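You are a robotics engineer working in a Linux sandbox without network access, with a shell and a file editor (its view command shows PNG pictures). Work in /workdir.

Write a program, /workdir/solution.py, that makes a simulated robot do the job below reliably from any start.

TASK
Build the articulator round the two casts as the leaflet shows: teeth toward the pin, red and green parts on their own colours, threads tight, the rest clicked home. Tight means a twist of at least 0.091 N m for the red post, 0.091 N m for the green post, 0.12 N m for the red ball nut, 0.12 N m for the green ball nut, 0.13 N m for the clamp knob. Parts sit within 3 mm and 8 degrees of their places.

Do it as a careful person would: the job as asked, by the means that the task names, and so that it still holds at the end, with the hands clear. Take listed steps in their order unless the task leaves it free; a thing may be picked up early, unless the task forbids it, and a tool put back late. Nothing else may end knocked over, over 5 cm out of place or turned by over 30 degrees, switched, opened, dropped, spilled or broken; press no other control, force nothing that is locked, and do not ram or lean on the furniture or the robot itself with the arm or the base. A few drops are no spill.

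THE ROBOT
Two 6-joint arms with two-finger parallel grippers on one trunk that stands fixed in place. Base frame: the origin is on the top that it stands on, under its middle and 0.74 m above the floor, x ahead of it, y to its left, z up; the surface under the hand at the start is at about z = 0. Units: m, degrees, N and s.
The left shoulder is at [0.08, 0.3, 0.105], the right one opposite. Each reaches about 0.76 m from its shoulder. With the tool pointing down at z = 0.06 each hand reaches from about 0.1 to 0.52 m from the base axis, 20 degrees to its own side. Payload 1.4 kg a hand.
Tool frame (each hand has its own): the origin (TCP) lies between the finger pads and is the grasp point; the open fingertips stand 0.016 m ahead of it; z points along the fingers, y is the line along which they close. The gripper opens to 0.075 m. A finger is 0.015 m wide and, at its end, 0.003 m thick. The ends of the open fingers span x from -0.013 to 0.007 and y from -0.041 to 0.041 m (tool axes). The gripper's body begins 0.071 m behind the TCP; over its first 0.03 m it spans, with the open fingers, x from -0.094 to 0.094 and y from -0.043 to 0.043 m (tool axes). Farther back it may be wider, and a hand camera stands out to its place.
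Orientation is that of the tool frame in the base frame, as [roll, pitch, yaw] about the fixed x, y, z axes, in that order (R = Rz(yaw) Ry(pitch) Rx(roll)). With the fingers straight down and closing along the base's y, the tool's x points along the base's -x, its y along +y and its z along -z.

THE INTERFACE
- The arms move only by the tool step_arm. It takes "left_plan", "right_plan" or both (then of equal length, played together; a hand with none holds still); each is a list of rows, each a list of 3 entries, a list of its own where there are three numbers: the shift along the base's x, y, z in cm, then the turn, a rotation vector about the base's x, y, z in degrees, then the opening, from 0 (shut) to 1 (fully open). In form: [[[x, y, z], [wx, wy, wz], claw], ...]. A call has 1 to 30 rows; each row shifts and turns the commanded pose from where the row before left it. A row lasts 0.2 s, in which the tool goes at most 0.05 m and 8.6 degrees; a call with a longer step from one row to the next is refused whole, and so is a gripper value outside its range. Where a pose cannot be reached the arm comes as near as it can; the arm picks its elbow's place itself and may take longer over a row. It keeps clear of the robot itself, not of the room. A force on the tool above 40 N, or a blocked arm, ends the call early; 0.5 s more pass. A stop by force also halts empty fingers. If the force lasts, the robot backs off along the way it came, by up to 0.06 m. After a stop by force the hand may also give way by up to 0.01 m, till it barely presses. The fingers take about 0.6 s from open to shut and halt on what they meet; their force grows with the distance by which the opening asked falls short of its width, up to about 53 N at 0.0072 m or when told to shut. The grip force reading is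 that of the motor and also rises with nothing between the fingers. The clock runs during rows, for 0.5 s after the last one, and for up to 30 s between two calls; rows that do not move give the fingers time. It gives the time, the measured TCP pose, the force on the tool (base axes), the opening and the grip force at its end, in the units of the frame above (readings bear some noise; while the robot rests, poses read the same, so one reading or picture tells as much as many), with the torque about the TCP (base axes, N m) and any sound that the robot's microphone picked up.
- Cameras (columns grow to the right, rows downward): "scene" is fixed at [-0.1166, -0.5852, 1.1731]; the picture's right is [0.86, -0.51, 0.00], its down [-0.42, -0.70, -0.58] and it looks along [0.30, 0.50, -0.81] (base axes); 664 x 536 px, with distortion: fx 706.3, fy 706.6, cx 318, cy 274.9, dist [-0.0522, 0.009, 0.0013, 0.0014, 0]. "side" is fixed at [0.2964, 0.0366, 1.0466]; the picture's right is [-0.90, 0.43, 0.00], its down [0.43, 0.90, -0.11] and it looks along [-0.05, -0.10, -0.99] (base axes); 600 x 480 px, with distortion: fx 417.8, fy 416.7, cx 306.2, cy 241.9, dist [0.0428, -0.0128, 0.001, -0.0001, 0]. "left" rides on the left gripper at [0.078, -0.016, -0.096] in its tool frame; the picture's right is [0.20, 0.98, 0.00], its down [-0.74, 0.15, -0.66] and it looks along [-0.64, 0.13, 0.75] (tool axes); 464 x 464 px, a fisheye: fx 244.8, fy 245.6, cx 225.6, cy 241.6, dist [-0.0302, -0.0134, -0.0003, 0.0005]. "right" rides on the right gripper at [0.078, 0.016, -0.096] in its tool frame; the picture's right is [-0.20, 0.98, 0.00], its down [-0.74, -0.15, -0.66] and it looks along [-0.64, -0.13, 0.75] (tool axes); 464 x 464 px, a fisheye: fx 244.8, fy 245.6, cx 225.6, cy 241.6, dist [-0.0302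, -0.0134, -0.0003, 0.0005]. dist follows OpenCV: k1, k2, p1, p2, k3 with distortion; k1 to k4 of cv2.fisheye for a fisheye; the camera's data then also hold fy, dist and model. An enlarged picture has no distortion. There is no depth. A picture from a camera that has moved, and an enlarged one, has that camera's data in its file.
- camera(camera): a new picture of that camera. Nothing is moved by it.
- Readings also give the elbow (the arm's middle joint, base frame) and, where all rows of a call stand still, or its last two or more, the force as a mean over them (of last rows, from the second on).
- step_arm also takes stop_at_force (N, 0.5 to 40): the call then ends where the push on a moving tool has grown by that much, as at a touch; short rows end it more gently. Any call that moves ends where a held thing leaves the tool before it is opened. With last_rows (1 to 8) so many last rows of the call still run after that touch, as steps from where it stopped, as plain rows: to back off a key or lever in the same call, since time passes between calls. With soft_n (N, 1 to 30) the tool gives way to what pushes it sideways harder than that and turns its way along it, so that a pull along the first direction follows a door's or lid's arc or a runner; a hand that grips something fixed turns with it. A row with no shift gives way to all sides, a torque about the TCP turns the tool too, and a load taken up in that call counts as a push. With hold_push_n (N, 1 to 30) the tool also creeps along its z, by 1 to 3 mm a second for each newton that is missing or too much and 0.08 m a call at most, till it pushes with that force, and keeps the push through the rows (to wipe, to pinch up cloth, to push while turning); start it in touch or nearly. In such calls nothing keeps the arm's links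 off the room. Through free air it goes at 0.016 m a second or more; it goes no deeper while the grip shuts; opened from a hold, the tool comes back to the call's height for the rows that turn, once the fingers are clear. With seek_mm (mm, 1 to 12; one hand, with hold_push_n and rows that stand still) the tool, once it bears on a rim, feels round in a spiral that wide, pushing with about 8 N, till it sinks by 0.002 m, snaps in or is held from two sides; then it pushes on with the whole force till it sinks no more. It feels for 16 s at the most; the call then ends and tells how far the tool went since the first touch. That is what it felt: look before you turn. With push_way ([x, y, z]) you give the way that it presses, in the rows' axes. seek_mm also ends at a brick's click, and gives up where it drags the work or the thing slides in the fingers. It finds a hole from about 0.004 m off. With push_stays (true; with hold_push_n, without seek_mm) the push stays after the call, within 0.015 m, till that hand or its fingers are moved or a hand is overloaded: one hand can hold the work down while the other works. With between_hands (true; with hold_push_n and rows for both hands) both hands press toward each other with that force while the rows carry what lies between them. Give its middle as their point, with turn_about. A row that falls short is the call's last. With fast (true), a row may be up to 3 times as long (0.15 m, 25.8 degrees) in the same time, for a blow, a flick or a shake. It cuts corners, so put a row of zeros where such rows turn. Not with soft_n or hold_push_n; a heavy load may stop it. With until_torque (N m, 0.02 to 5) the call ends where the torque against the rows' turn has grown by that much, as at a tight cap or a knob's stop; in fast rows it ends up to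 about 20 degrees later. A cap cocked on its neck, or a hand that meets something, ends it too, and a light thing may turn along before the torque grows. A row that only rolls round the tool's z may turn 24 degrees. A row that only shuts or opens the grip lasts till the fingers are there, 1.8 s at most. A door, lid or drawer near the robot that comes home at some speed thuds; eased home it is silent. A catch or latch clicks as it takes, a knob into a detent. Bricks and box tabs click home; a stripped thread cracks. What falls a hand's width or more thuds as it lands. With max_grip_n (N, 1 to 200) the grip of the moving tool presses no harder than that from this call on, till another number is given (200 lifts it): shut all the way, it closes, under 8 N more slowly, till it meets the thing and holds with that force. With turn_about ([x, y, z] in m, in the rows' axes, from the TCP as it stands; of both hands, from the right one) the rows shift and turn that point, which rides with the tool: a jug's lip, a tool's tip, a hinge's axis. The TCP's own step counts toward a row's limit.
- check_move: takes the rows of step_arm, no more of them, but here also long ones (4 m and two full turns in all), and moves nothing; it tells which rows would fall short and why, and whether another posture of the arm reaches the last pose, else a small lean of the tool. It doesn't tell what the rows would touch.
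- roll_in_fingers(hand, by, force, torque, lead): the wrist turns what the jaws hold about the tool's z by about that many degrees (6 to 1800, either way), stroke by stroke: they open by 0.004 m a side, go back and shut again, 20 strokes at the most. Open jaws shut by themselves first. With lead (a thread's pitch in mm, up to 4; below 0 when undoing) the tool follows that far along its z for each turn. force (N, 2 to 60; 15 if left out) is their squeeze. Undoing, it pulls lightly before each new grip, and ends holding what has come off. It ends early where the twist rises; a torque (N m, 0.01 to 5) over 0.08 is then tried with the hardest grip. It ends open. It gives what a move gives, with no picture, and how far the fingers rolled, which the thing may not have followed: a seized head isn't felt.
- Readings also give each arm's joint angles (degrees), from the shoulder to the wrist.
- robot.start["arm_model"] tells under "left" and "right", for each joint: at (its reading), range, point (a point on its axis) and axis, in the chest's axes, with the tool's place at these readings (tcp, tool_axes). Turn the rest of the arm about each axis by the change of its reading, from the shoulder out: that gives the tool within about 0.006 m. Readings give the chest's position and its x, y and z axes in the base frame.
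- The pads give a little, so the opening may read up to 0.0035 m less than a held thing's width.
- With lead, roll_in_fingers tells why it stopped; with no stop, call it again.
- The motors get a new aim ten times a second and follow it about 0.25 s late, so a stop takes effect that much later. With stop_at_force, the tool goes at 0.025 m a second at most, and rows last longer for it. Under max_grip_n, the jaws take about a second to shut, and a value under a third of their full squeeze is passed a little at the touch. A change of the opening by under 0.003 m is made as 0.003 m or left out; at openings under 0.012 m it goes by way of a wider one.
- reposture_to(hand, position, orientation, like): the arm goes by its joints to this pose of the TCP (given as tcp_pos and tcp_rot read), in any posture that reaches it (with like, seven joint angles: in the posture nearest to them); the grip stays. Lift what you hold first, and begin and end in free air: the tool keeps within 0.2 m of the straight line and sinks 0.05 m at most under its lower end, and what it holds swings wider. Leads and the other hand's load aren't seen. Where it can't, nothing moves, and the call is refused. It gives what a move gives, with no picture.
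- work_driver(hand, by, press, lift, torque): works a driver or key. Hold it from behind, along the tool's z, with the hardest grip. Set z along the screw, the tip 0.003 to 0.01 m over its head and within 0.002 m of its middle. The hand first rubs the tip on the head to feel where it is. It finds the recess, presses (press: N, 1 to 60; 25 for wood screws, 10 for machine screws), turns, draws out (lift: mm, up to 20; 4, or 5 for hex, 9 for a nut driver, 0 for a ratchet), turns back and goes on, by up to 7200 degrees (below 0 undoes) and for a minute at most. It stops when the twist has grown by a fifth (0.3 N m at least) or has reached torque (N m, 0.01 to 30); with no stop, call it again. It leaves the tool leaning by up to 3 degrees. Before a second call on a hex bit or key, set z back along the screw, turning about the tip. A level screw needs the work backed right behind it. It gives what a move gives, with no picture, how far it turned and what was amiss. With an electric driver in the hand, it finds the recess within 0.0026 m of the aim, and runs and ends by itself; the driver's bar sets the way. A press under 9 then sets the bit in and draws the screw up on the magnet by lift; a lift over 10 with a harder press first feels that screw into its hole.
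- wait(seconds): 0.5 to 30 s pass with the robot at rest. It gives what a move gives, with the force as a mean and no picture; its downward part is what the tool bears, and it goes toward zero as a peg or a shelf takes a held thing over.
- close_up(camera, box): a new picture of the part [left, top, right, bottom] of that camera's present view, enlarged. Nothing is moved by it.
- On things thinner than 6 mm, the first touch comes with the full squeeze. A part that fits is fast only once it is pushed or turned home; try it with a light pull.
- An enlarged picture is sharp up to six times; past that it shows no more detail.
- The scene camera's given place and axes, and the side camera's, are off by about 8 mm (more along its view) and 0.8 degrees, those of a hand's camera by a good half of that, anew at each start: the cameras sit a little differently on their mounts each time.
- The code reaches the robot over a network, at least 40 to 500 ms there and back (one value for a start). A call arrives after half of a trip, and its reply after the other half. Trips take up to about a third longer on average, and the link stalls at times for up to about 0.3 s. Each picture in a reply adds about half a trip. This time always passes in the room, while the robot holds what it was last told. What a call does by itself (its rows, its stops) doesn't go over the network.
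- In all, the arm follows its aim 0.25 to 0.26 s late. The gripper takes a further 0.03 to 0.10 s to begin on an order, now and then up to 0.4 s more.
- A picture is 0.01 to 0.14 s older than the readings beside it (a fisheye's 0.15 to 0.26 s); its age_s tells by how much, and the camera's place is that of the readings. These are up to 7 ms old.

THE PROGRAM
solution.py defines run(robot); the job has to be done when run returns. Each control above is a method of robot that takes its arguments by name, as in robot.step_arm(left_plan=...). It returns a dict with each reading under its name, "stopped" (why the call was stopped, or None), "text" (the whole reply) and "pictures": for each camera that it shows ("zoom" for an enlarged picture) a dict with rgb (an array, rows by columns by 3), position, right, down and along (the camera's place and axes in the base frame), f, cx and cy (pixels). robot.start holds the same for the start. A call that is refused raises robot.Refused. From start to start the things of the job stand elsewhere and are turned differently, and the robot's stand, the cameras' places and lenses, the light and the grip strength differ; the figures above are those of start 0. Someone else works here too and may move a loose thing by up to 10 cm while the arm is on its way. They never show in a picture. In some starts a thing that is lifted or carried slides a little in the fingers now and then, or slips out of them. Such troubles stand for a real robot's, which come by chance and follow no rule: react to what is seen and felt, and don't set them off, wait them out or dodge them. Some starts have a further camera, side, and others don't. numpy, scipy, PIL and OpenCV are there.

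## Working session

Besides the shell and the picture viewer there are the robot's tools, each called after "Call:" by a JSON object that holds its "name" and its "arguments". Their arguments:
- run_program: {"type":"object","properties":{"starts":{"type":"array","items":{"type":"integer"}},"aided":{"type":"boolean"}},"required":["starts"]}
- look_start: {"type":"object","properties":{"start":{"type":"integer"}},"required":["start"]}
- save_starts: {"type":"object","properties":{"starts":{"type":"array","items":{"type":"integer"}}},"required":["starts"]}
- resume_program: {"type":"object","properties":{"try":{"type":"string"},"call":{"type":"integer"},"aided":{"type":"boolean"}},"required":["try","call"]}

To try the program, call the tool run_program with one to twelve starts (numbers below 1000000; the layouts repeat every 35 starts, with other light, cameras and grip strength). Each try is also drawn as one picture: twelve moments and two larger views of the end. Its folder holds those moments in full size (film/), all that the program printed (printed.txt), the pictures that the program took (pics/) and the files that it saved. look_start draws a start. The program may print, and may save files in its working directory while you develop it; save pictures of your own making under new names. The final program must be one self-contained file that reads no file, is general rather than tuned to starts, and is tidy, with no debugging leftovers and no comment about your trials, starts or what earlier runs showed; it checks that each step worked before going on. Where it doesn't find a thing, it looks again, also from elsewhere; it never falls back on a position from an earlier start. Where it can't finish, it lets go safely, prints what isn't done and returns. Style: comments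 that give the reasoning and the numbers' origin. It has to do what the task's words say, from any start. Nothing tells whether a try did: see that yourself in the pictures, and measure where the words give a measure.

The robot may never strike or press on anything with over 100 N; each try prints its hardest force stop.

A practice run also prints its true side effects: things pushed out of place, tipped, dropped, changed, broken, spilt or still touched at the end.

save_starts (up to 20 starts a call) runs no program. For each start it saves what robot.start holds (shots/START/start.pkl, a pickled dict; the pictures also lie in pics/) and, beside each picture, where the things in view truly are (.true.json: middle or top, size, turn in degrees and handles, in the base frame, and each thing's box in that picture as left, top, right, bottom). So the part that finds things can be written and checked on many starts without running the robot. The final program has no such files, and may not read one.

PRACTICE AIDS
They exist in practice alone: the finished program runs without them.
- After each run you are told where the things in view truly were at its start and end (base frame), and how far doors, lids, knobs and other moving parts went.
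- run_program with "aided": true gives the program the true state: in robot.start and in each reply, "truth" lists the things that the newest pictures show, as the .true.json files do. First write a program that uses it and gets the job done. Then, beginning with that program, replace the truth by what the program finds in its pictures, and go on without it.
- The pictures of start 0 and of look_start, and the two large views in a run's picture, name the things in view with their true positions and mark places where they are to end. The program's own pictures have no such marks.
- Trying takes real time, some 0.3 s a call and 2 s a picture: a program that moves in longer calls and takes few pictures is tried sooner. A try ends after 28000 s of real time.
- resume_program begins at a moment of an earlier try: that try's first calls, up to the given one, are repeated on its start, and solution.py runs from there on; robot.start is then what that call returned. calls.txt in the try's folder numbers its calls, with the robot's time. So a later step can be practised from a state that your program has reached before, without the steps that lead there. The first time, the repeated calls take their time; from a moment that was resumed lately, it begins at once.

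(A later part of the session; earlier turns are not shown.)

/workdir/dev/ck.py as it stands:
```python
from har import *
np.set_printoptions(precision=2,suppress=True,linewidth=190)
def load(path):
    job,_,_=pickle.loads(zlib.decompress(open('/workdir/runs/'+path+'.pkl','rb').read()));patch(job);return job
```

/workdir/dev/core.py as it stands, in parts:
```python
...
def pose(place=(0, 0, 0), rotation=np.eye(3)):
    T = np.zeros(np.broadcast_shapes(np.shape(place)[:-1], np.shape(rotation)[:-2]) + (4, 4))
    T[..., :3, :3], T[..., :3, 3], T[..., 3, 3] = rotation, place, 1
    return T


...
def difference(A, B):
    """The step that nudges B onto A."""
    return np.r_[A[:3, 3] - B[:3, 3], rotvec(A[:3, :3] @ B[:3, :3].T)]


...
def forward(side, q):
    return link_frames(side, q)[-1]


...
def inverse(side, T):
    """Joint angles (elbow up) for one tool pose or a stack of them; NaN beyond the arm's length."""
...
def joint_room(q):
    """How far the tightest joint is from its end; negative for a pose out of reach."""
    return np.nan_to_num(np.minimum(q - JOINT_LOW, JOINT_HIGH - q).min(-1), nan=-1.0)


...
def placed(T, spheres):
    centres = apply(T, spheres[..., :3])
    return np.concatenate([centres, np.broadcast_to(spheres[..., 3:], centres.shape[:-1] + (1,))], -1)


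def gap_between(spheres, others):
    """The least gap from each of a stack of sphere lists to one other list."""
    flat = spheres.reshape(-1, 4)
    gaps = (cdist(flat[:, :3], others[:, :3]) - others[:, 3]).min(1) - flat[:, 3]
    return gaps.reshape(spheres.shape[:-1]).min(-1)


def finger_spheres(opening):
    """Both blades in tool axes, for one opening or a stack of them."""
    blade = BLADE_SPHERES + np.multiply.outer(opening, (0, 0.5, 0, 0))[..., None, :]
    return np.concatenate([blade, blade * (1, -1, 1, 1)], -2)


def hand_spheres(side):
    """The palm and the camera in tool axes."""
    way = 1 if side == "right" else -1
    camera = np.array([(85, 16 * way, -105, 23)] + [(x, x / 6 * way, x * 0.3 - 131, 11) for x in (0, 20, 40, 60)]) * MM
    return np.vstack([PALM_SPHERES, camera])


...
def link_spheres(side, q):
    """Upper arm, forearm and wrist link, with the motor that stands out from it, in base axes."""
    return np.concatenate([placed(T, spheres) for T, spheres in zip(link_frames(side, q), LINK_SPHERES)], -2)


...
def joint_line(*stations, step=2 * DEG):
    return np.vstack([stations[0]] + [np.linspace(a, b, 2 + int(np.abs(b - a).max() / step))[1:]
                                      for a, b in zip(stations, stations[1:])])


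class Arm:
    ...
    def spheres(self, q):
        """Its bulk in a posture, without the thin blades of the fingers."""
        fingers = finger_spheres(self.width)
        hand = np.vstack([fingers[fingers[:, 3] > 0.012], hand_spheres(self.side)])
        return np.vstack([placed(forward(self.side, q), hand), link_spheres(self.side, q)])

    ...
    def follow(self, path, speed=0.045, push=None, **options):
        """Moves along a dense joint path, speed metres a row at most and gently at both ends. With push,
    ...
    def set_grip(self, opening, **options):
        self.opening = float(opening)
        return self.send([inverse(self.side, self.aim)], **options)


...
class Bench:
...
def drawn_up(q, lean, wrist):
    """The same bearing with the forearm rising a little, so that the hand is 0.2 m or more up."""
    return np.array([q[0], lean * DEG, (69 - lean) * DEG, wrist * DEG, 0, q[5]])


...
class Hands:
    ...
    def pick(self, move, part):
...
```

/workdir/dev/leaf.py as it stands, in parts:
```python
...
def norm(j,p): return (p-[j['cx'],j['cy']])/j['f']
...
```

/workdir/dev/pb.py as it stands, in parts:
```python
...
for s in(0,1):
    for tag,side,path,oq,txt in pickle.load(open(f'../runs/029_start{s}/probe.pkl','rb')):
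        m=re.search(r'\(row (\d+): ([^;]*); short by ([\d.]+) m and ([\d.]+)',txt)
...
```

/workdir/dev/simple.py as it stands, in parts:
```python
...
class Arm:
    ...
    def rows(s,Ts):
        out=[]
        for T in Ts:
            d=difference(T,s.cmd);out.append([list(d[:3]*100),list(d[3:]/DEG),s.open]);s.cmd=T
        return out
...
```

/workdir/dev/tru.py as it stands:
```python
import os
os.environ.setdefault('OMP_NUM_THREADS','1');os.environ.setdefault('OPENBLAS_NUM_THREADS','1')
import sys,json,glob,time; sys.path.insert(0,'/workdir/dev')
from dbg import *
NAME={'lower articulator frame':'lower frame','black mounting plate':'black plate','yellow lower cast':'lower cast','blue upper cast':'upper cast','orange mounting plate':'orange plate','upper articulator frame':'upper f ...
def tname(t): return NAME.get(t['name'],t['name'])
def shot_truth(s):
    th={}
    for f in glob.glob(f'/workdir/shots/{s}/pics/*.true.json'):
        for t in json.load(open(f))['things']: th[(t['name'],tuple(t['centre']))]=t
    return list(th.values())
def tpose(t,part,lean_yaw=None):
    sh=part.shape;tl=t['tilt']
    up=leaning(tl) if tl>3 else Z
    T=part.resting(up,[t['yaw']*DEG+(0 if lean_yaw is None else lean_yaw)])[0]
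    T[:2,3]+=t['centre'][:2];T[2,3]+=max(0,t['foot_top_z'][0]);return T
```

Call:
{"name": "run_program", "arguments": {"starts": [8,12,20,22,28,29,30,32,33,34], "aided": true}}

```text
start 8: the program ran to its end; ended at 166 s after 160 calls; force stops 0; side effects: none; picture: runs/033_start8/film.png
truly, at the start (base frame, m): lower articulator frame middle [0.281, 0.135, 0.014], turned -90.0 degrees; black mounting plate middle [0.079, 0.129, 0.007], turned -104.0 degrees; yellow lower cast middle [0.234, 0.336, 0.017], turned -5.0 degrees; blue upper cast middle [0.135, -0.136, 0.021], turned -22.0 degrees; orange mounting plate middle [0.219, 0.007, 0.015], turned -152.0 degrees; cross bar middle [0.452, 0.122, 0.004], turned -60.0 degrees; upper articulator frame middle [0.359, 0.298, 0.01], turned -178.0 degrees; guide pin middle [0.414, -0.154, 0.061], turned -90.0 degrees; pin table middle [0.471, 0.043, 0.005], turned -129.0 degrees; red post middle [0.414, 0.014, 0.05], turned -90.0 degrees; green post middle [0.414, -0.028, 0.05], turned -90.0 degrees; red ball nut middle [0.372, -0.112, 0.019], turned 123.0 degrees; green ball nut middle [0.311, -0.089, 0.009], turned 98.0 degrees; clamp knob middle [0.445, 0.15, 0.015], turned 23.0 degrees; joint cap middle [0.471, -0.149, 0.006], turned -100.0 degrees; joint cap middle [0.319, -0.017, 0.006], turned -55.0 degrees
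truly, at the end (base frame, m): lower articulator frame middle [0.281, 0.135, 0.014], turned -90.0 degrees; black mounting plate middle [0.079, 0.129, 0.007], turned -104.0 degrees; yellow lower cast middle [0.234, 0.336, 0.017], turned -5.0 degrees; blue upper cast middle [0.135, -0.136, 0.021], turned -22.0 degrees; orange mounting plate middle [0.219, 0.007, 0.015], turned -152.0 degrees; cross bar middle [0.452, 0.122, 0.004], turned -60.0 degrees; upper articulator frame middle [0.359, 0.298, 0.01], turned -178.0 degrees; guide pin middle [0.414, -0.154, 0.061], turned -90.0 degrees; pin table middle [0.471, 0.043, 0.005], turned -129.0 degrees; red post middle [0.414, 0.014, 0.05], turned -90.0 degrees; green post middle [0.414, -0.028, 0.05], turned -90.0 degrees; red ball nut middle [0.372, -0.112, 0.019], turned 123.0 degrees; green ball nut middle [0.311, -0.089, 0.009], turned 98.0 degrees; clamp knob middle [0.445, 0.15, 0.015], turned 23.0 degrees; joint cap middle [0.471, -0.149, 0.006], turned -100.0 degrees; joint cap middle [0.319, -0.017, 0.006], turned -55.0 degrees
t': "row 22, 23, 24, 25 (row 22: the arm would meet the robot's body; short by 0.018 m and 0.0 degrees; another posture of the arm reaches the last pose)", 'truth': [{'name': 'lower articulator frame', 'centre': [0.281, 0.135, 0.014], 'size': [0.128, 0.15, 0.027], 'yaw': -90.0, 'tilt': 0, 'foot_top_z': [0.0, 0.027]}, {'name': 'black mounting plate', 'centre': [0.079, 0.129, 0.007], 'size': [0.058, 0.05, 0.013], 'yaw': -104.0, 'tilt': 0, 'foot_top_z': [0.0, 0.013]}, {'name': 'yellow lower cast', 'centre': [0.234, 0.336, 0.017], 'size': [0.059, 0.054, 0.033], 'yaw': -5.0, 'tilt': 0, 'foot_top_z': [0.0, 0.033]}, {'name': 'blue upper cast', 'centre': [0.135, -0.136, 0.021], 'size': [0.059, 0.054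, 0.042], 'yaw': -22.0, 'tilt': 0, 'foot_top_z': [0.0, 0.042]}, {'name': 'orange mounting plate', 'centre': [0.219, 0.007, 0.015], 'size': [0.058, 0.05, 0.03], 'yaw': -152.0, 'tilt': 0, 'foot_top_z': [0.0, 0.03]}, {'name': 'cross bar', 'centre': [0.452, 0.122, 0.004], 'size': [0.124, 0.02, 0.008], 'yaw': -60.0, 'tilt': 0, 'foot_top_z': [0.0, 0.008]}, {'name': 'upper articulator frame', 'centre': [0.359, 0.298, 0.01], 'size': [0.128, 0.145, 0.02], 'yaw': -178.0, 'tilt': 0, 'foot_top_z': [0.0, 0.02]}, {'name': 'guide pin', 'centre': [0.414, -0.154, 0.061], 'size': [0.014, 0.014, 0.103], 'yaw': -90.0, 'tilt': 0, 'foot_top_z': [0.01, 0.113]}, {'name': 'pin table', 'centre': [0.471, 0.043, 0.005], 'size': [0.028, 0.028, 0.01], 'yaw': -129.0, 'tilt': 0, 'foot_top_z': [0.0, 0.01]}, {'name': 'red post', 'centre': [0.414, 0.014, 0.05], 'size': [0.016, 0.016, 0.079], 'yaw': -90.0, 'tilt': 0, 'foot_top_z': [0.01, 0.089]}, {'name': 'green post', 'centre': [0.414, -0.028, 0.05], 'size': [0.016, 0.016, 0.079], 'yaw': -90.0, 'tilt': 0, 'foot_top_z': [0.01, 0.089]}, {'name': 'red ball nut', 'centre': [0.372, -0.112, 0.019], 'size': [0.018, 0.018, 0.024], 'yaw': 123.0, 'tilt': 90, 'foot_top_z': [0.01, 0.028]}, {'name': 'green ball nut', 'centre': [0.311, -0.089, 0.009], 'size': [0.018, 0.018, 0.024], 'yaw': 98.0, 'tilt': 90, 'foot_top_z': [0.0, 0.018]}, {'name': 'clamp knob', 'centre': [0.445, 0.15, 0.015], 'size': [0.026, 0.026, 0.014], 'yaw': 23.0, 'tilt': 0, 'foot_top_z': [0.008, 0.023]}, {'name': 'joint cap', 'centre': [0.471, -0.149, 0.006], 'size': [0.022, 0.022, 0.011], 'yaw': -100.0, 'tilt': 0, 'foot_top_z': [0.0, 0.011]}, {'name': 'joint cap', 'centre': [0.319, -0.017, 0.006], 'size': [0.022, 0.022, 0.011], 'yaw': -55.0, 'tilt': 0, 'foot_top_z': [0.0, 0.011]}], 'pictures': {}}

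start 12: the program ran to its end; ended at 183 s after 146 calls; force stops 0; side effects: none; picture: runs/033_start12/film.png
truly, at the start (base frame, m): lower articulator frame middle [0.277, 0.239, 0.014], turned -89.0 degrees; black mounting plate middle [0.213, 0.359, 0.007], turned -104.0 degrees; yellow lower cast middle [0.148, 0.449, 0.017], turned -50.0 degrees; blue upper cast middle [0.249, 0.028, 0.021], turned -95.0 degrees; orange mounting plate middle [0.157, 0.123, 0.015], turned -158.0 degrees; cross bar middle [0.413, 0.266, 0.004], turned -85.0 degrees; upper articulator frame middle [0.365, 0.427, 0.01], turned 89.0 degrees; guide pin middle [0.419, -0.064, 0.061], turned -103.0 degrees; pin table middle [0.491, 0.405, 0.005], turned -45.0 degrees; red post middle [0.457, 0.1, 0.05], turned -103.0 degrees; green post middle [0.447, 0.059, 0.05], turned -103.0 degrees; red ball nut middle [0.324, 0.124, 0.009], turned -44.0 degrees; green ball nut middle [0.498, 0.311, 0.009], turned -44.0 degrees; clamp knob middle [0.419, 0.252, 0.015], turned -154.0 degrees; joint cap middle [0.149, -0.074, 0.006], turned 124.0 degrees; joint cap middle [0.064, 0.124, 0.006], turned -81.0 degrees
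truly, at the end (base frame, m): lower articulator frame middle [0.277, 0.239, 0.014], turned -89.0 degrees; black mounting plate middle [0.213, 0.359, 0.007], turned -104.0 degrees; yellow lower cast middle [0.148, 0.449, 0.017], turned -50.0 degrees; blue upper cast middle [0.249, 0.028, 0.021], turned -95.0 degrees; orange mounting plate middle [0.157, 0.123, 0.015], turned -158.0 degrees; cross bar middle [0.413, 0.266, 0.004], turned -85.0 degrees; upper articulator frame middle [0.365, 0.427, 0.01], turned 89.0 degrees; guide pin middle [0.419, -0.064, 0.061], turned -103.0 degrees; pin table middle [0.491, 0.405, 0.005], turned -45.0 degrees; red post middle [0.457, 0.1, 0.05], turned -103.0 degrees; green post middle [0.447, 0.059, 0.05], turned -103.0 degrees; red ball nut middle [0.324, 0.124, 0.009], turned -44.0 degrees; green ball nut middle [0.498, 0.311, 0.009], turned -44.0 degrees; clamp knob middle [0.419, 0.252, 0.015], turned -154.0 degrees; joint cap middle [0.149, -0.074, 0.006], turned 124.0 degrees; joint cap middle [0.064, 0.124, 0.006], turned -81.0 degrees

start 20: the program ran to its end; ended at 157 s after 149 calls; force stops 0; side effects: none; picture: runs/033_start20/film.png
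truly, at the start (base frame, m): lower articulator frame middle [0.218, -0.023, 0.014], turned -98.0 degrees; black mounting plate middle [0.148, 0.153, 0.007], turned 148.0 degrees; yellow lower cast middle [-0.014, 0.152, 0.017], turned -15.0 degrees; blue upper cast middle [0.24, -0.185, 0.021], turned 109.0 degrees; orange mounting plate middle [0.054, -0.137, 0.015], turned 156.0 degrees; cross bar middle [0.405, -0.06, 0.004], turned -12.0 degrees; upper articulator frame middle [0.337, 0.158, 0.01], turned -6.0 degrees; guide pin middle [0.364, -0.304, 0.061], turned -90.0 degrees; pin table middle [0.393, -0.031, 0.005], turned -119.0 degrees; red post middle [0.364, -0.136, 0.05], turned -90.0 degrees; green post middle [0.364, -0.178, 0.05], turned -90.0 degrees; red ball nut middle [0.459, -0.264, 0.009], turned 139.0 degrees; green ball nut middle [0.436, -0.171, 0.009], turned -177.0 degrees; clamp knob middle [0.151, -0.251, 0.007], turned 129.0 degrees; joint cap middle [0.238, -0.259, 0.006], turned 161.0 degrees; joint cap middle [0.406, -0.101, 0.006], turned 59.0 degrees
truly, at the end (base frame, m): lower articulator frame middle [0.218, -0.023, 0.014], turned -98.0 degrees; black mounting plate middle [0.148, 0.153, 0.007], turned 148.0 degrees; yellow lower cast middle [-0.014, 0.152, 0.017], turned -15.0 degrees; blue upper cast middle [0.24, -0.185, 0.021], turned 109.0 degrees; orange mounting plate middle [0.054, -0.137, 0.015], turned 156.0 degrees; cross bar middle [0.405, -0.06, 0.004], turned -12.0 degrees; upper articulator frame middle [0.337, 0.158, 0.01], turned -6.0 degrees; guide pin middle [0.364, -0.304, 0.061], turned -90.0 degrees; pin table middle [0.393, -0.031, 0.005], turned -119.0 degrees; red post middle [0.364, -0.136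, 0.05], turned -90.0 degrees; green post middle [0.364, -0.178, 0.05], turned -90.0 degrees; red ball nut middle [0.459, -0.264, 0.009], turned 139.0 degrees; green ball nut middle [0.436, -0.171, 0.009], turned -177.0 degrees; clamp knob middle [0.151, -0.251, 0.007], turned 129.0 degrees; joint cap middle [0.238, -0.259, 0.006], turned 161.0 degrees; joint cap middle [0.406, -0.101, 0.006], turned 59.0 degrees

start 22: the program ran to its end; ended at 179 s after 156 calls; force stops 0; side effects: none; picture: runs/033_start22/film.png
truly, at the start (base frame, m): lower articulator frame middle [0.309, 0.132, 0.014], turned -87.0 degrees; black mounting plate middle [0.206, 0.256, 0.007], turned -119.0 degrees; yellow lower cast middle [0.159, 0.403, 0.017], turned 111.0 degrees; blue upper cast middle [0.082, -0.081, 0.021], turned 62.0 degrees; orange mounting plate middle [0.255, -0.026, 0.015], turned -90.0 degrees; cross bar middle [0.488, -0.037, 0.004], turned 97.0 degrees; upper articulator frame middle [0.361, 0.318, 0.01], turned -93.0 degrees; guide pin middle [0.414, -0.154, 0.061], turned -90.0 degrees; pin table middle [0.444, -0.105, 0.01], turned -68.0 degrees; red post middle [0.414, 0.014, 0.05], turned -90.0 degrees; green post middle [0.414, -0.028, 0.05], turned -90.0 degrees; red ball nut middle [0.447, 0.051, 0.009], turned 174.0 degrees; green ball nut middle [0.491, -0.205, 0.009], turned 68.0 degrees; clamp knob middle [0.134, 0.104, 0.007], turned -139.0 degrees; joint cap middle [0.288, -0.094, 0.006], turned -160.0 degrees; joint cap middle [0.467, 0.153, 0.006], turned -98.0 degrees
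truly, at the end (base frame, m): lower articulator frame middle [0.309, 0.132, 0.014], turned -87.0 degrees; black mounting plate middle [0.206, 0.256, 0.007], turned -119.0 degrees; yellow lower cast middle [0.159, 0.403, 0.017], turned 111.0 degrees; blue upper cast middle [0.082, -0.081, 0.021], turned 62.0 degrees; orange mounting plate middle [0.255, -0.026, 0.015], turned -90.0 degrees; cross bar middle [0.488, -0.037, 0.004], turned 97.0 degrees; upper articulator frame middle [0.361, 0.318, 0.01], turned -93.0 degrees; guide pin middle [0.414, -0.154, 0.061], turned -90.0 degrees; pin table middle [0.444, -0.105, 0.01], turned -68.0 degrees; red post middle [0.414, 0.014, 0.05], turned -90.0 degrees; green post middle [0.414, -0.028, 0.05], turned -90.0 degrees; red ball nut middle [0.447, 0.051, 0.009], turned 174.0 degrees; green ball nut middle [0.491, -0.205, 0.009], turned 68.0 degrees; clamp knob middle [0.134, 0.104, 0.007], turned -139.0 degrees; joint cap middle [0.288, -0.094, 0.006], turned -160.0 degrees; joint cap middle [0.467, 0.153, 0.006], turned -98.0 degrees

start 28: the program ran to its end; ended at 261 s after 155 calls; force stops 0; side effects: none; picture: runs/033_start28/film.png
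truly, at the start (base frame, m): lower articulator frame middle [0.3, 0.03, 0.014], turned -90.0 degrees; black mounting plate middle [0.112, 0.104, 0.007], turned 166.0 degrees; yellow lower cast middle [0.172, 0.261, 0.017], turned 21.0 degrees; blue upper cast middle [0.159, -0.215, 0.021], turned -145.0 degrees; orange mounting plate middle [0.171, -0.074, 0.015], turned 49.0 degrees; cross bar middle [0.482, -0.174, 0.004], turned 90.0 degrees; upper articulator frame middle [0.375, 0.215, 0.01], turned -98.0 degrees; guide pin middle [0.417, -0.243, 0.061], turned -92.0 degrees; pin table middle [0.204, 0.129, 0.005], turned 46.0 degrees; red post middle [0.416, -0.076, 0.05], turned -89.0 degrees; green post middle [0.416, -0.118, 0.05], turned -89.0 degrees; red ball nut middle [0.509, -0.274, 0.009], turned 104.0 degrees; green ball nut middle [0.47, -0.2, 0.012], turned -100.0 degrees; clamp knob middle [0.426, -0.017, 0.007], turned 44.0 degrees; joint cap middle [0.247, -0.208, 0.006], turned 126.0 degrees; joint cap middle [0.354, -0.08, 0.016], turned 37.0 degrees
truly, at the end (base frame, m): lower articulator frame middle [0.3, 0.03, 0.014], turned -90.0 degrees; black mounting plate middle [0.112, 0.104, 0.007], turned 166.0 degrees; yellow lower cast middle [0.172, 0.261, 0.017], turned 21.0 degrees; blue upper cast middle [0.159, -0.215, 0.021], turned -145.0 degrees; orange mounting plate middle [0.171, -0.074, 0.015], turned 49.0 degrees; cross bar middle [0.482, -0.174, 0.004], turned 90.0 degrees; upper articulator frame middle [0.375, 0.215, 0.01], turned -98.0 degrees; guide pin middle [0.417, -0.243, 0.061], turned -92.0 degrees; pin table middle [0.204, 0.129, 0.005], turned 46.0 degrees; red post middle [0.416, -0.076, 0.05], turned -89.0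 degrees; green post middle [0.416, -0.118, 0.05], turned -89.0 degrees; red ball nut middle [0.509, -0.274, 0.009], turned 104.0 degrees; green ball nut middle [0.47, -0.2, 0.012], turned -100.0 degrees; clamp knob middle [0.426, -0.017, 0.007], turned 44.0 degrees; joint cap middle [0.247, -0.208, 0.006], turned 126.0 degrees; joint cap middle [0.354, -0.08, 0.016], turned 37.0 degrees

start 29: the program ran to its end; ended at 170 s after 155 calls; force stops 0; side effects: none; picture: runs/033_start29/film.png
truly, at the start (base frame, m): lower articulator frame middle [0.3, -0.07, 0.014], turned -90.0 degrees; black mounting plate middle [0.202, 0.087, 0.007], turned 35.0 degrees; yellow lower cast middle [0.132, 0.171, 0.017], turned 178.0 degrees; blue upper cast middle [0.27, -0.311, 0.021], turned -149.0 degrees; orange mounting plate middle [0.277, -0.213, 0.015], turned -154.0 degrees; cross bar middle [0.456, -0.046, 0.004], turned 136.0 degrees; upper articulator frame middle [0.398, 0.113, 0.01], turned -92.0 degrees; guide pin middle [0.42, -0.352, 0.061], turned -93.0 degrees; pin table middle [0.496, -0.149, 0.005], turned -147.0 degrees; red post middle [0.429, -0.184, 0.05], turned -93.0 degrees; green post middle [0.426, -0.226, 0.05], turned -93.0 degrees; red ball nut middle [0.377, -0.351, 0.019], turned 56.0 degrees; green ball nut middle [0.19, -0.342, 0.009], turned -155.0 degrees; clamp knob middle [0.429, -0.132, 0.007], turned -95.0 degrees; joint cap middle [0.49, -0.405, 0.006], turned 70.0 degrees; joint cap middle [0.189, -0.244, 0.006], turned 134.0 degrees
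truly, at the end (base frame, m): lower articulator frame middle [0.3, -0.07, 0.014], turned -90.0 degrees; black mounting plate middle [0.202, 0.087, 0.007], turned 35.0 degrees; yellow lower cast middle [0.132, 0.171, 0.017], turned 178.0 degrees; blue upper cast middle [0.27, -0.311, 0.021], turned -149.0 degrees; orange mounting plate middle [0.277, -0.213, 0.015], turned -154.0 degrees; cross bar middle [0.456, -0.046, 0.004], turned 136.0 degrees; upper articulator frame middle [0.398, 0.113, 0.01], turned -92.0 degrees; guide pin middle [0.42, -0.352, 0.061], turned -93.0 degrees; pin table middle [0.496, -0.149, 0.005], turned -147.0 degrees; red post middle [0.429, -0.184, 0.05], turned -93.0 degrees; green post middle [0.426, -0.226, 0.05], turned -93.0 degrees; red ball nut middle [0.377, -0.351, 0.019], turned 56.0 degrees; green ball nut middle [0.19, -0.342, 0.009], turned -155.0 degrees; clamp knob middle [0.429, -0.132, 0.007], turned -95.0 degrees; joint cap middle [0.49, -0.405, 0.006], turned 70.0 degrees; joint cap middle [0.189, -0.244, 0.006], turned 134.0 degrees

start 30: the program ran to its end; ended at 169 s after 154 calls; force stops 0; side effects: none; picture: runs/033_start30/film.png
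truly, at the start (base frame, m): lower articulator frame middle [0.303, 0.222, 0.014], turned -87.0 degrees; black mounting plate middle [0.23, 0.431, 0.007], turned -69.0 degrees; yellow lower cast middle [0.143, 0.442, 0.017], turned -80.0 degrees; blue upper cast middle [0.095, 0.091, 0.021], turned 154.0 degrees; orange mounting plate middle [0.18, 0.138, 0.015], turned 2.0 degrees; cross bar middle [0.449, 0.28, 0.004], turned 106.0 degrees; upper articulator frame middle [0.397, 0.445, 0.01], turned -90.0 degrees; guide pin middle [0.396, -0.062, 0.061], turned -91.0 degrees; pin table middle [0.569, -0.029, 0.005], turned 59.0 degrees; red post middle [0.399, 0.106, 0.05], turned -91.0 degrees; green post middle [0.398, 0.064, 0.05], turned -91.0 degrees; red ball nut middle [0.285, 0.074, 0.009], turned 129.0 degrees; green ball nut middle [0.461, 0.024, 0.009], turned 107.0 degrees; clamp knob middle [0.173, -0.003, 0.007], turned -145.0 degrees; joint cap middle [0.488, 0.091, 0.006], turned -135.0 degrees; joint cap middle [0.141, 0.199, 0.006], turned 43.0 degrees
truly, at the end (base frame, m): lower articulator frame middle [0.303, 0.222, 0.014], turned -87.0 degrees; black mounting plate middle [0.23, 0.431, 0.007], turned -69.0 degrees; yellow lower cast middle [0.143, 0.442, 0.017], turned -80.0 degrees; blue upper cast middle [0.095, 0.091, 0.021], turned 154.0 degrees; orange mounting plate middle [0.18, 0.138, 0.015], turned 2.0 degrees; cross bar middle [0.449, 0.28, 0.004], turned 106.0 degrees; upper articulator frame middle [0.397, 0.445, 0.01], turned -90.0 degrees; guide pin middle [0.396, -0.062, 0.061], turned -91.0 degrees; pin table middle [0.569, -0.029, 0.005], turned 59.0 degrees; red post middle [0.399, 0.106, 0.05], turned -91.0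 degrees; green post middle [0.398, 0.064, 0.05], turned -91.0 degrees; red ball nut middle [0.285, 0.074, 0.009], turned 129.0 degrees; green ball nut middle [0.461, 0.024, 0.009], turned 107.0 degrees; clamp knob middle [0.173, -0.003, 0.007], turned -145.0 degrees; joint cap middle [0.488, 0.091, 0.006], turned -135.0 degrees; joint cap middle [0.141, 0.199, 0.006], turned 43.0 degrees

start 32: the program ran to its end; ended at 189 s after 146 calls; force stops 0; side effects: none; picture: runs/033_start32/film.png
truly, at the start (base frame, m): lower articulator frame middle [0.3, -0.27, 0.014], turned -90.0 degrees; black mounting plate middle [0.072, -0.113, 0.007], turned 69.0 degrees; yellow lower cast middle [0.124, 0.012, 0.017], turned -109.0 degrees; blue upper cast middle [0.271, -0.514, 0.021], turned 91.0 degrees; orange mounting plate middle [0.199, -0.418, 0.015], turned -88.0 degrees; cross bar middle [0.453, -0.331, 0.004], turned -3.0 degrees; upper articulator frame middle [0.373, -0.093, 0.01], turned -82.0 degrees; guide pin middle [0.414, -0.554, 0.061], turned -90.0 degrees; pin table middle [0.134, -0.256, 0.005], turned -23.0 degrees; red post middle [0.414, -0.386, 0.05], turned -90.0 degrees; green post middle [0.414, -0.428, 0.05], turned -90.0 degrees; red ball nut middle [0.312, -0.378, 0.009], turned 151.0 degrees; green ball nut middle [0.407, -0.349, 0.009], turned -110.0 degrees; clamp knob middle [0.481, -0.492, 0.007], turned 112.0 degrees; joint cap middle [0.268, -0.428, 0.006], turned 63.0 degrees; joint cap middle [0.443, -0.274, 0.006], turned -102.0 degrees
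truly, at the end (base frame, m): lower articulator frame middle [0.3, -0.27, 0.014], turned -90.0 degrees; black mounting plate middle [0.072, -0.113, 0.007], turned 69.0 degrees; yellow lower cast middle [0.124, 0.012, 0.017], turned -109.0 degrees; blue upper cast middle [0.271, -0.514, 0.021], turned 91.0 degrees; orange mounting plate middle [0.199, -0.418, 0.015], turned -88.0 degrees; cross bar middle [0.453, -0.331, 0.004], turned -3.0 degrees; upper articulator frame middle [0.373, -0.093, 0.01], turned -82.0 degrees; guide pin middle [0.414, -0.554, 0.061], turned -90.0 degrees; pin table middle [0.134, -0.256, 0.005], turned -23.0 degrees; red post middle [0.414, -0.386, 0.05], turned -90.0 degrees; green post middle [0.414, -0.428, 0.05], turned -90.0 degrees; red ball nut middle [0.312, -0.378, 0.009], turned 151.0 degrees; green ball nut middle [0.407, -0.349, 0.009], turned -110.0 degrees; clamp knob middle [0.481, -0.492, 0.007], turned 112.0 degrees; joint cap middle [0.268, -0.428, 0.006], turned 63.0 degrees; joint cap middle [0.443, -0.274, 0.006], turned -102.0 degrees

start 33: the program ran to its end; ended at 155 s after 145 calls; force stops 0; side effects: none; picture: runs/033_start33/film.png
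truly, at the start (base frame, m): lower articulator frame middle [0.308, -0.013, 0.014], turned 93.0 degrees; black mounting plate middle [0.102, 0.01, 0.007], turned -84.0 degrees; yellow lower cast middle [0.013, 0.121, 0.017], turned -131.0 degrees; blue upper cast middle [0.239, -0.258, 0.021], turned -82.0 degrees; orange mounting plate middle [0.084, -0.084, 0.015], turned -63.0 degrees; cross bar middle [0.424, -0.193, 0.004], turned 82.0 degrees; upper articulator frame middle [0.344, 0.153, 0.01], turned -94.0 degrees; guide pin middle [0.363, -0.321, 0.061], turned -92.0 degrees; pin table middle [0.484, -0.341, 0.005], turned -97.0 degrees; red post middle [0.369, -0.153, 0.05], turned -92.0 degrees; green post middle [0.367, -0.195, 0.05], turned -92.0 degrees; red ball nut middle [0.236, 0.148, 0.009], turned 33.0 degrees; green ball nut middle [0.164, -0.129, 0.009], turned 11.0 degrees; clamp knob middle [0.17, 0.026, 0.007], turned 47.0 degrees; joint cap middle [0.238, -0.119, 0.006], turned 8.0 degrees; joint cap middle [0.37, -0.241, 0.016], turned 138.0 degrees
truly, at the end (base frame, m): lower articulator frame middle [0.308, -0.013, 0.014], turned 93.0 degrees; black mounting plate middle [0.102, 0.01, 0.007], turned -84.0 degrees; yellow lower cast middle [0.013, 0.121, 0.017], turned -131.0 degrees; blue upper cast middle [0.239, -0.258, 0.021], turned -82.0 degrees; orange mounting plate middle [0.084, -0.084, 0.015], turned -63.0 degrees; cross bar middle [0.424, -0.193, 0.004], turned 82.0 degrees; upper articulator frame middle [0.344, 0.153, 0.01], turned -94.0 degrees; guide pin middle [0.363, -0.321, 0.061], turned -92.0 degrees; pin table middle [0.484, -0.341, 0.005], turned -97.0 degrees; red post middle [0.369, -0.153, 0.05],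 turned -92.0 degrees; green post middle [0.367, -0.195, 0.05], turned -92.0 degrees; red ball nut middle [0.236, 0.148, 0.009], turned 33.0 degrees; green ball nut middle [0.164, -0.129, 0.009], turned 11.0 degrees; clamp knob middle [0.17, 0.026, 0.007], turned 47.0 degrees; joint cap middle [0.238, -0.119, 0.006], turned 8.0 degrees; joint cap middle [0.37, -0.241, 0.016], turned 138.0 degrees

start 34: the program ran to its end; ended at 162 s after 155 calls; force stops 0; side effects: none; picture: runs/033_start34/film.png
truly, at the start (base frame, m): lower articulator frame middle [0.258, 0.022, 0.014], turned -91.0 degrees; black mounting plate middle [0.139, 0.085, 0.007], turned 96.0 degrees; yellow lower cast middle [0.256, 0.229, 0.017], turned -10.0 degrees; blue upper cast middle [0.074, -0.126, 0.021], turned 131.0 degrees; orange mounting plate middle [0.27, -0.105, 0.015], turned 40.0 degrees; cross bar middle [0.419, 0.034, 0.004], turned 35.0 degrees; upper articulator frame middle [0.403, 0.2, 0.01], turned -90.0 degrees; guide pin middle [0.418, -0.262, 0.061], turned -87.0 degrees; pin table middle [0.583, -0.227, 0.005], turned -80.0 degrees; red post middle [0.417, -0.092, 0.05], turned -90.0 degrees; green post middle [0.417, -0.134, 0.05], turned -90.0 degrees; red ball nut middle [0.293, -0.281, 0.009], turned -95.0 degrees; green ball nut middle [0.469, -0.215, 0.009], turned 23.0 degrees; clamp knob middle [0.47, -0.067, 0.007], turned -12.0 degrees; joint cap middle [0.412, -0.231, 0.016], turned -94.0 degrees; joint cap middle [0.352, -0.087, 0.016], turned -151.0 degrees
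truly, at the end (base frame, m): lower articulator frame middle [0.258, 0.022, 0.014], turned -91.0 degrees; black mounting plate middle [0.139, 0.085, 0.007], turned 96.0 degrees; yellow lower cast middle [0.256, 0.229, 0.017], turned -10.0 degrees; blue upper cast middle [0.074, -0.126, 0.021], turned 131.0 degrees; orange mounting plate middle [0.27, -0.105, 0.015], turned 40.0 degrees; cross bar middle [0.419, 0.034, 0.004], turned 35.0 degrees; upper articulator frame middle [0.403, 0.2, 0.01], turned -90.0 degrees; guide pin middle [0.418, -0.262, 0.061], turned -87.0 degrees; pin table middle [0.583, -0.227, 0.005], turned -80.0 degrees; red post middle [0.417, -0.092, 0.05], turned -90.0 degrees; green post middle [0.417, -0.134, 0.05], turned -90.0 degrees; red ball nut middle [0.293, -0.281, 0.009], turned -95.0 degrees; green ball nut middle [0.469, -0.215, 0.009], turned 23.0 degrees; clamp knob middle [0.47, -0.067, 0.007], turned -12.0 degrees; joint cap middle [0.412, -0.231, 0.016], turned -94.0 degrees; joint cap middle [0.352, -0.087, 0.016], turned -151.0 degrees
```

```bash
cd /workdir; head -c 300 runs/033_start8/printed.txt; echo; grep -h SURVEY runs/033*/log.txt | sed 's/; /\n/g' | grep "WRONG\| 0\.[0-3]"; cat > dev/probe.py <<'E'
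from har import *
def gaps(side,q,w,other):
    T=forward(side,q);hand=placed(T,hand_spheres(side));f=placed(T,finger_spheres(w));links=link_spheres(side,q)
    outer=np.concatenate([hand,f,links[:,4:]],1)
    def own(s,last): return (np.linalg.norm(s[:,:,None,:3]-links[:,None,:last,:3],axis=3)-s[:,:,None,3]-links[:,None,:last,3]).min((1,2))
    return np.min([own(hand,9),own(f[:,::3],7),gap_between(outer,np.vstack([STAND_SPHERES,other]))],0),np.minimum((hand[...,2]-hand[...,3]).min(1),(f[...,2]-f[...,3]).min(1))
def sample(rng,side,n):
    kind=rng.integers(0,3,n);c=np.array([ARM_BASE[side]*(1,1,0),ARM_BASE[side]*(1,-1,0),(0,0,0)])[kind]
    p=c+np.c_[rng.uniform(-.1,.25,n),rng.uniform(-.25,.25,n),np.where(rng.random(n)<.7,rng.uniform(.015,.07,n),rng.uniform(.05,.3,n))]
    a=rng.uniform(0,2*np.pi,n);t=rng.uniform(0,60,n)*DEG
    R=rot(np.c_[np.cos(a)*t,np.sin(a)*t,0*t])@rot(np.outer(rng.uniform(0,2*np.pi,n),Z))@TOOL_DOWN
    q=inverse(side,pose(p,R));return q[(joint_room(q)>4*DEG)&(out(q)>.05)],kind[(joint_room(q)>4*DEG)&(out(q)>.05)]
def out(q): return SHOULDER_OUT+UPPER_ARM*np.sin(q[:,1])+FOREARM*np.sin(q[:,1]+q[:,2]-FOREARM_KINK)+WRIST*np.sin(q[:,1:4].sum(1))
def probe(robot,secs,seed):
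    rng=np.random.default_rng(seed);B=Bench(robot);t0=time.time();data=[]
    for arm in B.arms: arm.follow(joint_line(arm.wrist.q,drawn_up(arm.wrist.q,15,83),arm.parking))
    while time.time()-t0<secs:
        arm=B.arms[rng.integers(2)];side=arm.side;other=arm.partner.spheres(arm.partner.wrist.reading)
        w=rng.choice([.075,.075,.06,.035,.02,0.]);arm.set_grip(w)
        Q,K=sample(rng,side,6000);g,low=gaps(side,Q,w,other);ok=(g>.045)&(g<.065)&(low>0)
        for k in range(3):
          for A in Q[ok&(K==k)][:10]:
            TA=forward(side,A);S=rng.normal(0,1,(150,6))*np.r_[.025,.025,.015,8*DEG,8*DEG,8*DEG]
            Bq=inverse(side,pose(TA[:3,3]+S[:,:3],rot(S[:,3:])@TA[:3,:3]));Bq=Bq[(joint_room(Bq)>3*DEG)&(out(Bq)>.04)]
            if len(Bq)<10: continue
            g2,low2=gaps(side,Bq,w,other);pick=[]
            for target in rng.uniform(-.01,.045,10):
                j=np.abs(g2-target+(low2<-.01)*9).argmin()
                if j not in pick: pick.append(j)
            route=joint_line(arm.wrist.reading,drawn_up(A,-10,60),A,step=45*DEG)[1:]
            if len(route)>10: continue
            seq=list(route)
            for j in pick: seq+=[Bq[j],A]
            T=arm.aim;rows=[];L=0;W=0
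            for q in seq[:30]:
                n=forward(side,q);s=difference(n,T);T=n;L+=np.linalg.norm(s[:3]);W+=np.linalg.norm(s[3:])
                if L>3.9 or W>12.3: break
                rows.append([(s[:3]*100).tolist(),(s[3:]/DEG).tolist(),w/.075])
            try: r=robot.check_move(**{side+'_plan':rows})
            except robot.Refused as e: print(e);continue
            data.append((side,w,len(route),np.array(seq[:len(rows)]),r['text'],arm.partner.wrist.reading))
        pickle.dump(data,open('probe.pkl','wb'))
    print(len(data),data[-1][4])
E
cat > solution.py <<'E'
import sys; sys.path.insert(0,'/workdir/dev')
from probe import *
def run(robot):
    probe(robot,500,int(os.getcwd().split('start')[-1]))
E
cd dev; (python3 p2.py $(ls -d ../runs/033*/ | sed 's/..\/runs\///;s/$/ck_01/') > ../tmp/p2_033.txt 2>&1 &)
```

```text
0.43166208267211914 26 {'stopped': None, 'text': "right hand would fall short: row 22, 23, 24, 25 (row 22: the arm would meet the robot's body; short by 0.018 m and 0.0 degrees; another posture of the arm reaches the last pose)", 'right hand would fall short': "row 22, 23, 24, 25 (row 22: the arm wo
 181.0 SURVEY off [21.2 -8.1 0.1] rack 0.73
 177.0 SURVEY off [-6.1 -1.1 0.2] rack 0.66
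 258.4 SURVEY off [-0.5 4.3 0.2] rack 0.70
upper frame 0.25 WRONG
lower cast 0.00 WRONG
support pin 0.00
 153.0 SURVEY off [-1.2 -5.4 0.3] rack 0.55
pin table 0.47 WRONG
```

Call:
{"name": "run_program", "arguments": {"starts": [0,1]}}

```text
start 0: the program ran to its end; ended at 523 s after 1366 calls; force stops 0; side effects: none; picture: runs/034_start0/film.png
truly, at the start (base frame, m): lower articulator frame middle [0.3, 0.13, 0.014], turned -90.0 degrees; black mounting plate middle [0.155, 0.236, 0.007], turned 43.0 degrees; yellow lower cast middle [0.26, 0.365, 0.017], turned 82.0 degrees; blue upper cast middle [0.12, -0.125, 0.021], turned -12.0 degrees; orange mounting plate middle [0.259, -0.059, 0.015], turned 162.0 degrees; cross bar middle [0.45, 0.133, 0.004], turned -153.0 degrees; upper articulator frame middle [0.392, 0.321, 0.01], turned -89.0 degrees; guide pin middle [0.387, -0.166, 0.061], turned -88.0 degrees; pin table middle [0.461, 0.216, 0.005], turned 112.0 degrees; red post middle [0.381, 0.002, 0.05], turned -88.0 degrees; green post middle [0.382, -0.04, 0.05], turned -88.0 degrees; red ball nut middle [0.416, 0.155, 0.009], turned -72.0 degrees; green ball nut middle [0.452, -0.232, 0.009], turned -77.0 degrees; clamp knob middle [0.266, 0.02, 0.007], turned 85.0 degrees; joint cap middle [0.311, -0.153, 0.011], turned -154.0 degrees; joint cap middle [0.155, 0.01, 0.006], turned 154.0 degrees
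truly, at the end (base frame, m): lower articulator frame middle [0.3, 0.13, 0.014], turned -90.0 degrees; black mounting plate middle [0.155, 0.236, 0.007], turned 43.0 degrees; yellow lower cast middle [0.26, 0.365, 0.017], turned 82.0 degrees; blue upper cast middle [0.12, -0.125, 0.021], turned -12.0 degrees; orange mounting plate middle [0.259, -0.059, 0.015], turned 162.0 degrees; cross bar middle [0.45, 0.133, 0.004], turned -153.0 degrees; upper articulator frame middle [0.392, 0.321, 0.01], turned -89.0 degrees; guide pin middle [0.387, -0.166, 0.061], turned -88.0 degrees; pin table middle [0.461, 0.216, 0.005], turned 112.0 degrees; red post middle [0.381, 0.002, 0.05], turned -88.0 degrees; green post middle [0.382, -0.04, 0.05], turned -88.0 degrees; red ball nut middle [0.416, 0.155, 0.009], turned -72.0 degrees; green ball nut middle [0.452, -0.232, 0.009], turned -77.0 degrees; clamp knob middle [0.266, 0.02, 0.007], turned 85.0 degrees; joint cap middle [0.311, -0.153, 0.011], turned -154.0 degrees; joint cap middle [0.155, 0.01, 0.006], turned 154.0 degrees
1320 right hand would fall short: row 13 (row 13: the arm would meet the other arm; short by 0.009 m and 2.0 degrees; another posture of the arm reaches the last pose)

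start 1: the program ran to its end; ended at 256 s after 1923 calls; force stops 0; side effects: none; picture: runs/034_start1/film.png
truly, at the start (base frame, m): lower articulator frame middle [0.182, 0.037, 0.014], turned -154.0 degrees; black mounting plate middle [0.165, 0.193, 0.007], turned -86.0 degrees; yellow lower cast middle [0.341, 0.373, 0.017], turned -164.0 degrees; blue upper cast middle [0.215, -0.142, 0.021], turned -105.0 degrees; orange mounting plate middle [0.033, -0.125, 0.015], turned -180.0 degrees; cross bar middle [0.437, 0.007, 0.004], turned -90.0 degrees; upper articulator frame middle [0.346, 0.246, 0.01], turned -92.0 degrees; guide pin middle [0.365, -0.22, 0.061], turned -92.0 degrees; pin table middle [0.308, 0.046, 0.005], turned -176.0 degrees; red post middle [0.372, -0.052, 0.05], turned -92.0 degrees; green post middle [0.37, -0.094, 0.05], turned -92.0 degrees; red ball nut middle [0.298, 0.148, 0.009], turned -89.0 degrees; green ball nut middle [0.311, 0.096, 0.009], turned 97.0 degrees; clamp knob middle [0.174, 0.175, 0.016], turned -76.0 degrees; joint cap middle [0.251, -0.221, 0.006], turned 105.0 degrees; joint cap middle [0.134, -0.172, 0.006], turned 62.0 degrees
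truly, at the end (base frame, m): lower articulator frame middle [0.182, 0.037, 0.014], turned -154.0 degrees; black mounting plate middle [0.165, 0.193, 0.007], turned -86.0 degrees; yellow lower cast middle [0.341, 0.373, 0.017], turned -164.0 degrees; blue upper cast middle [0.215, -0.142, 0.021], turned -105.0 degrees; orange mounting plate middle [0.033, -0.125, 0.015], turned -180.0 degrees; cross bar middle [0.437, 0.007, 0.004], turned -90.0 degrees; upper articulator frame middle [0.346, 0.246, 0.01], turned -92.0 degrees; guide pin middle [0.365, -0.22, 0.061], turned -92.0 degrees; pin table middle [0.308, 0.046, 0.005], turned -176.0 degrees; red post middle [0.372, -0.052, 0.05], turned -92.0 degrees; green post middle [0.37, -0.094, 0.05], turned -92.0 degrees; red ball nut middle [0.298, 0.148, 0.009], turned -89.0 degrees; green ball nut middle [0.311, 0.096, 0.009], turned 97.0 degrees; clamp knob middle [0.174, 0.175, 0.016], turned -76.0 degrees; joint cap middle [0.251, -0.221, 0.006], turned 105.0 degrees; joint cap middle [0.134, -0.172, 0.006], turned 62.0 degrees
1859 left hand would fall short: row 14, 18 (row 14: the arm would meet the robot's body; short by 0.009 m and 3.0 degrees; another posture of the arm reaches the last pose)
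```

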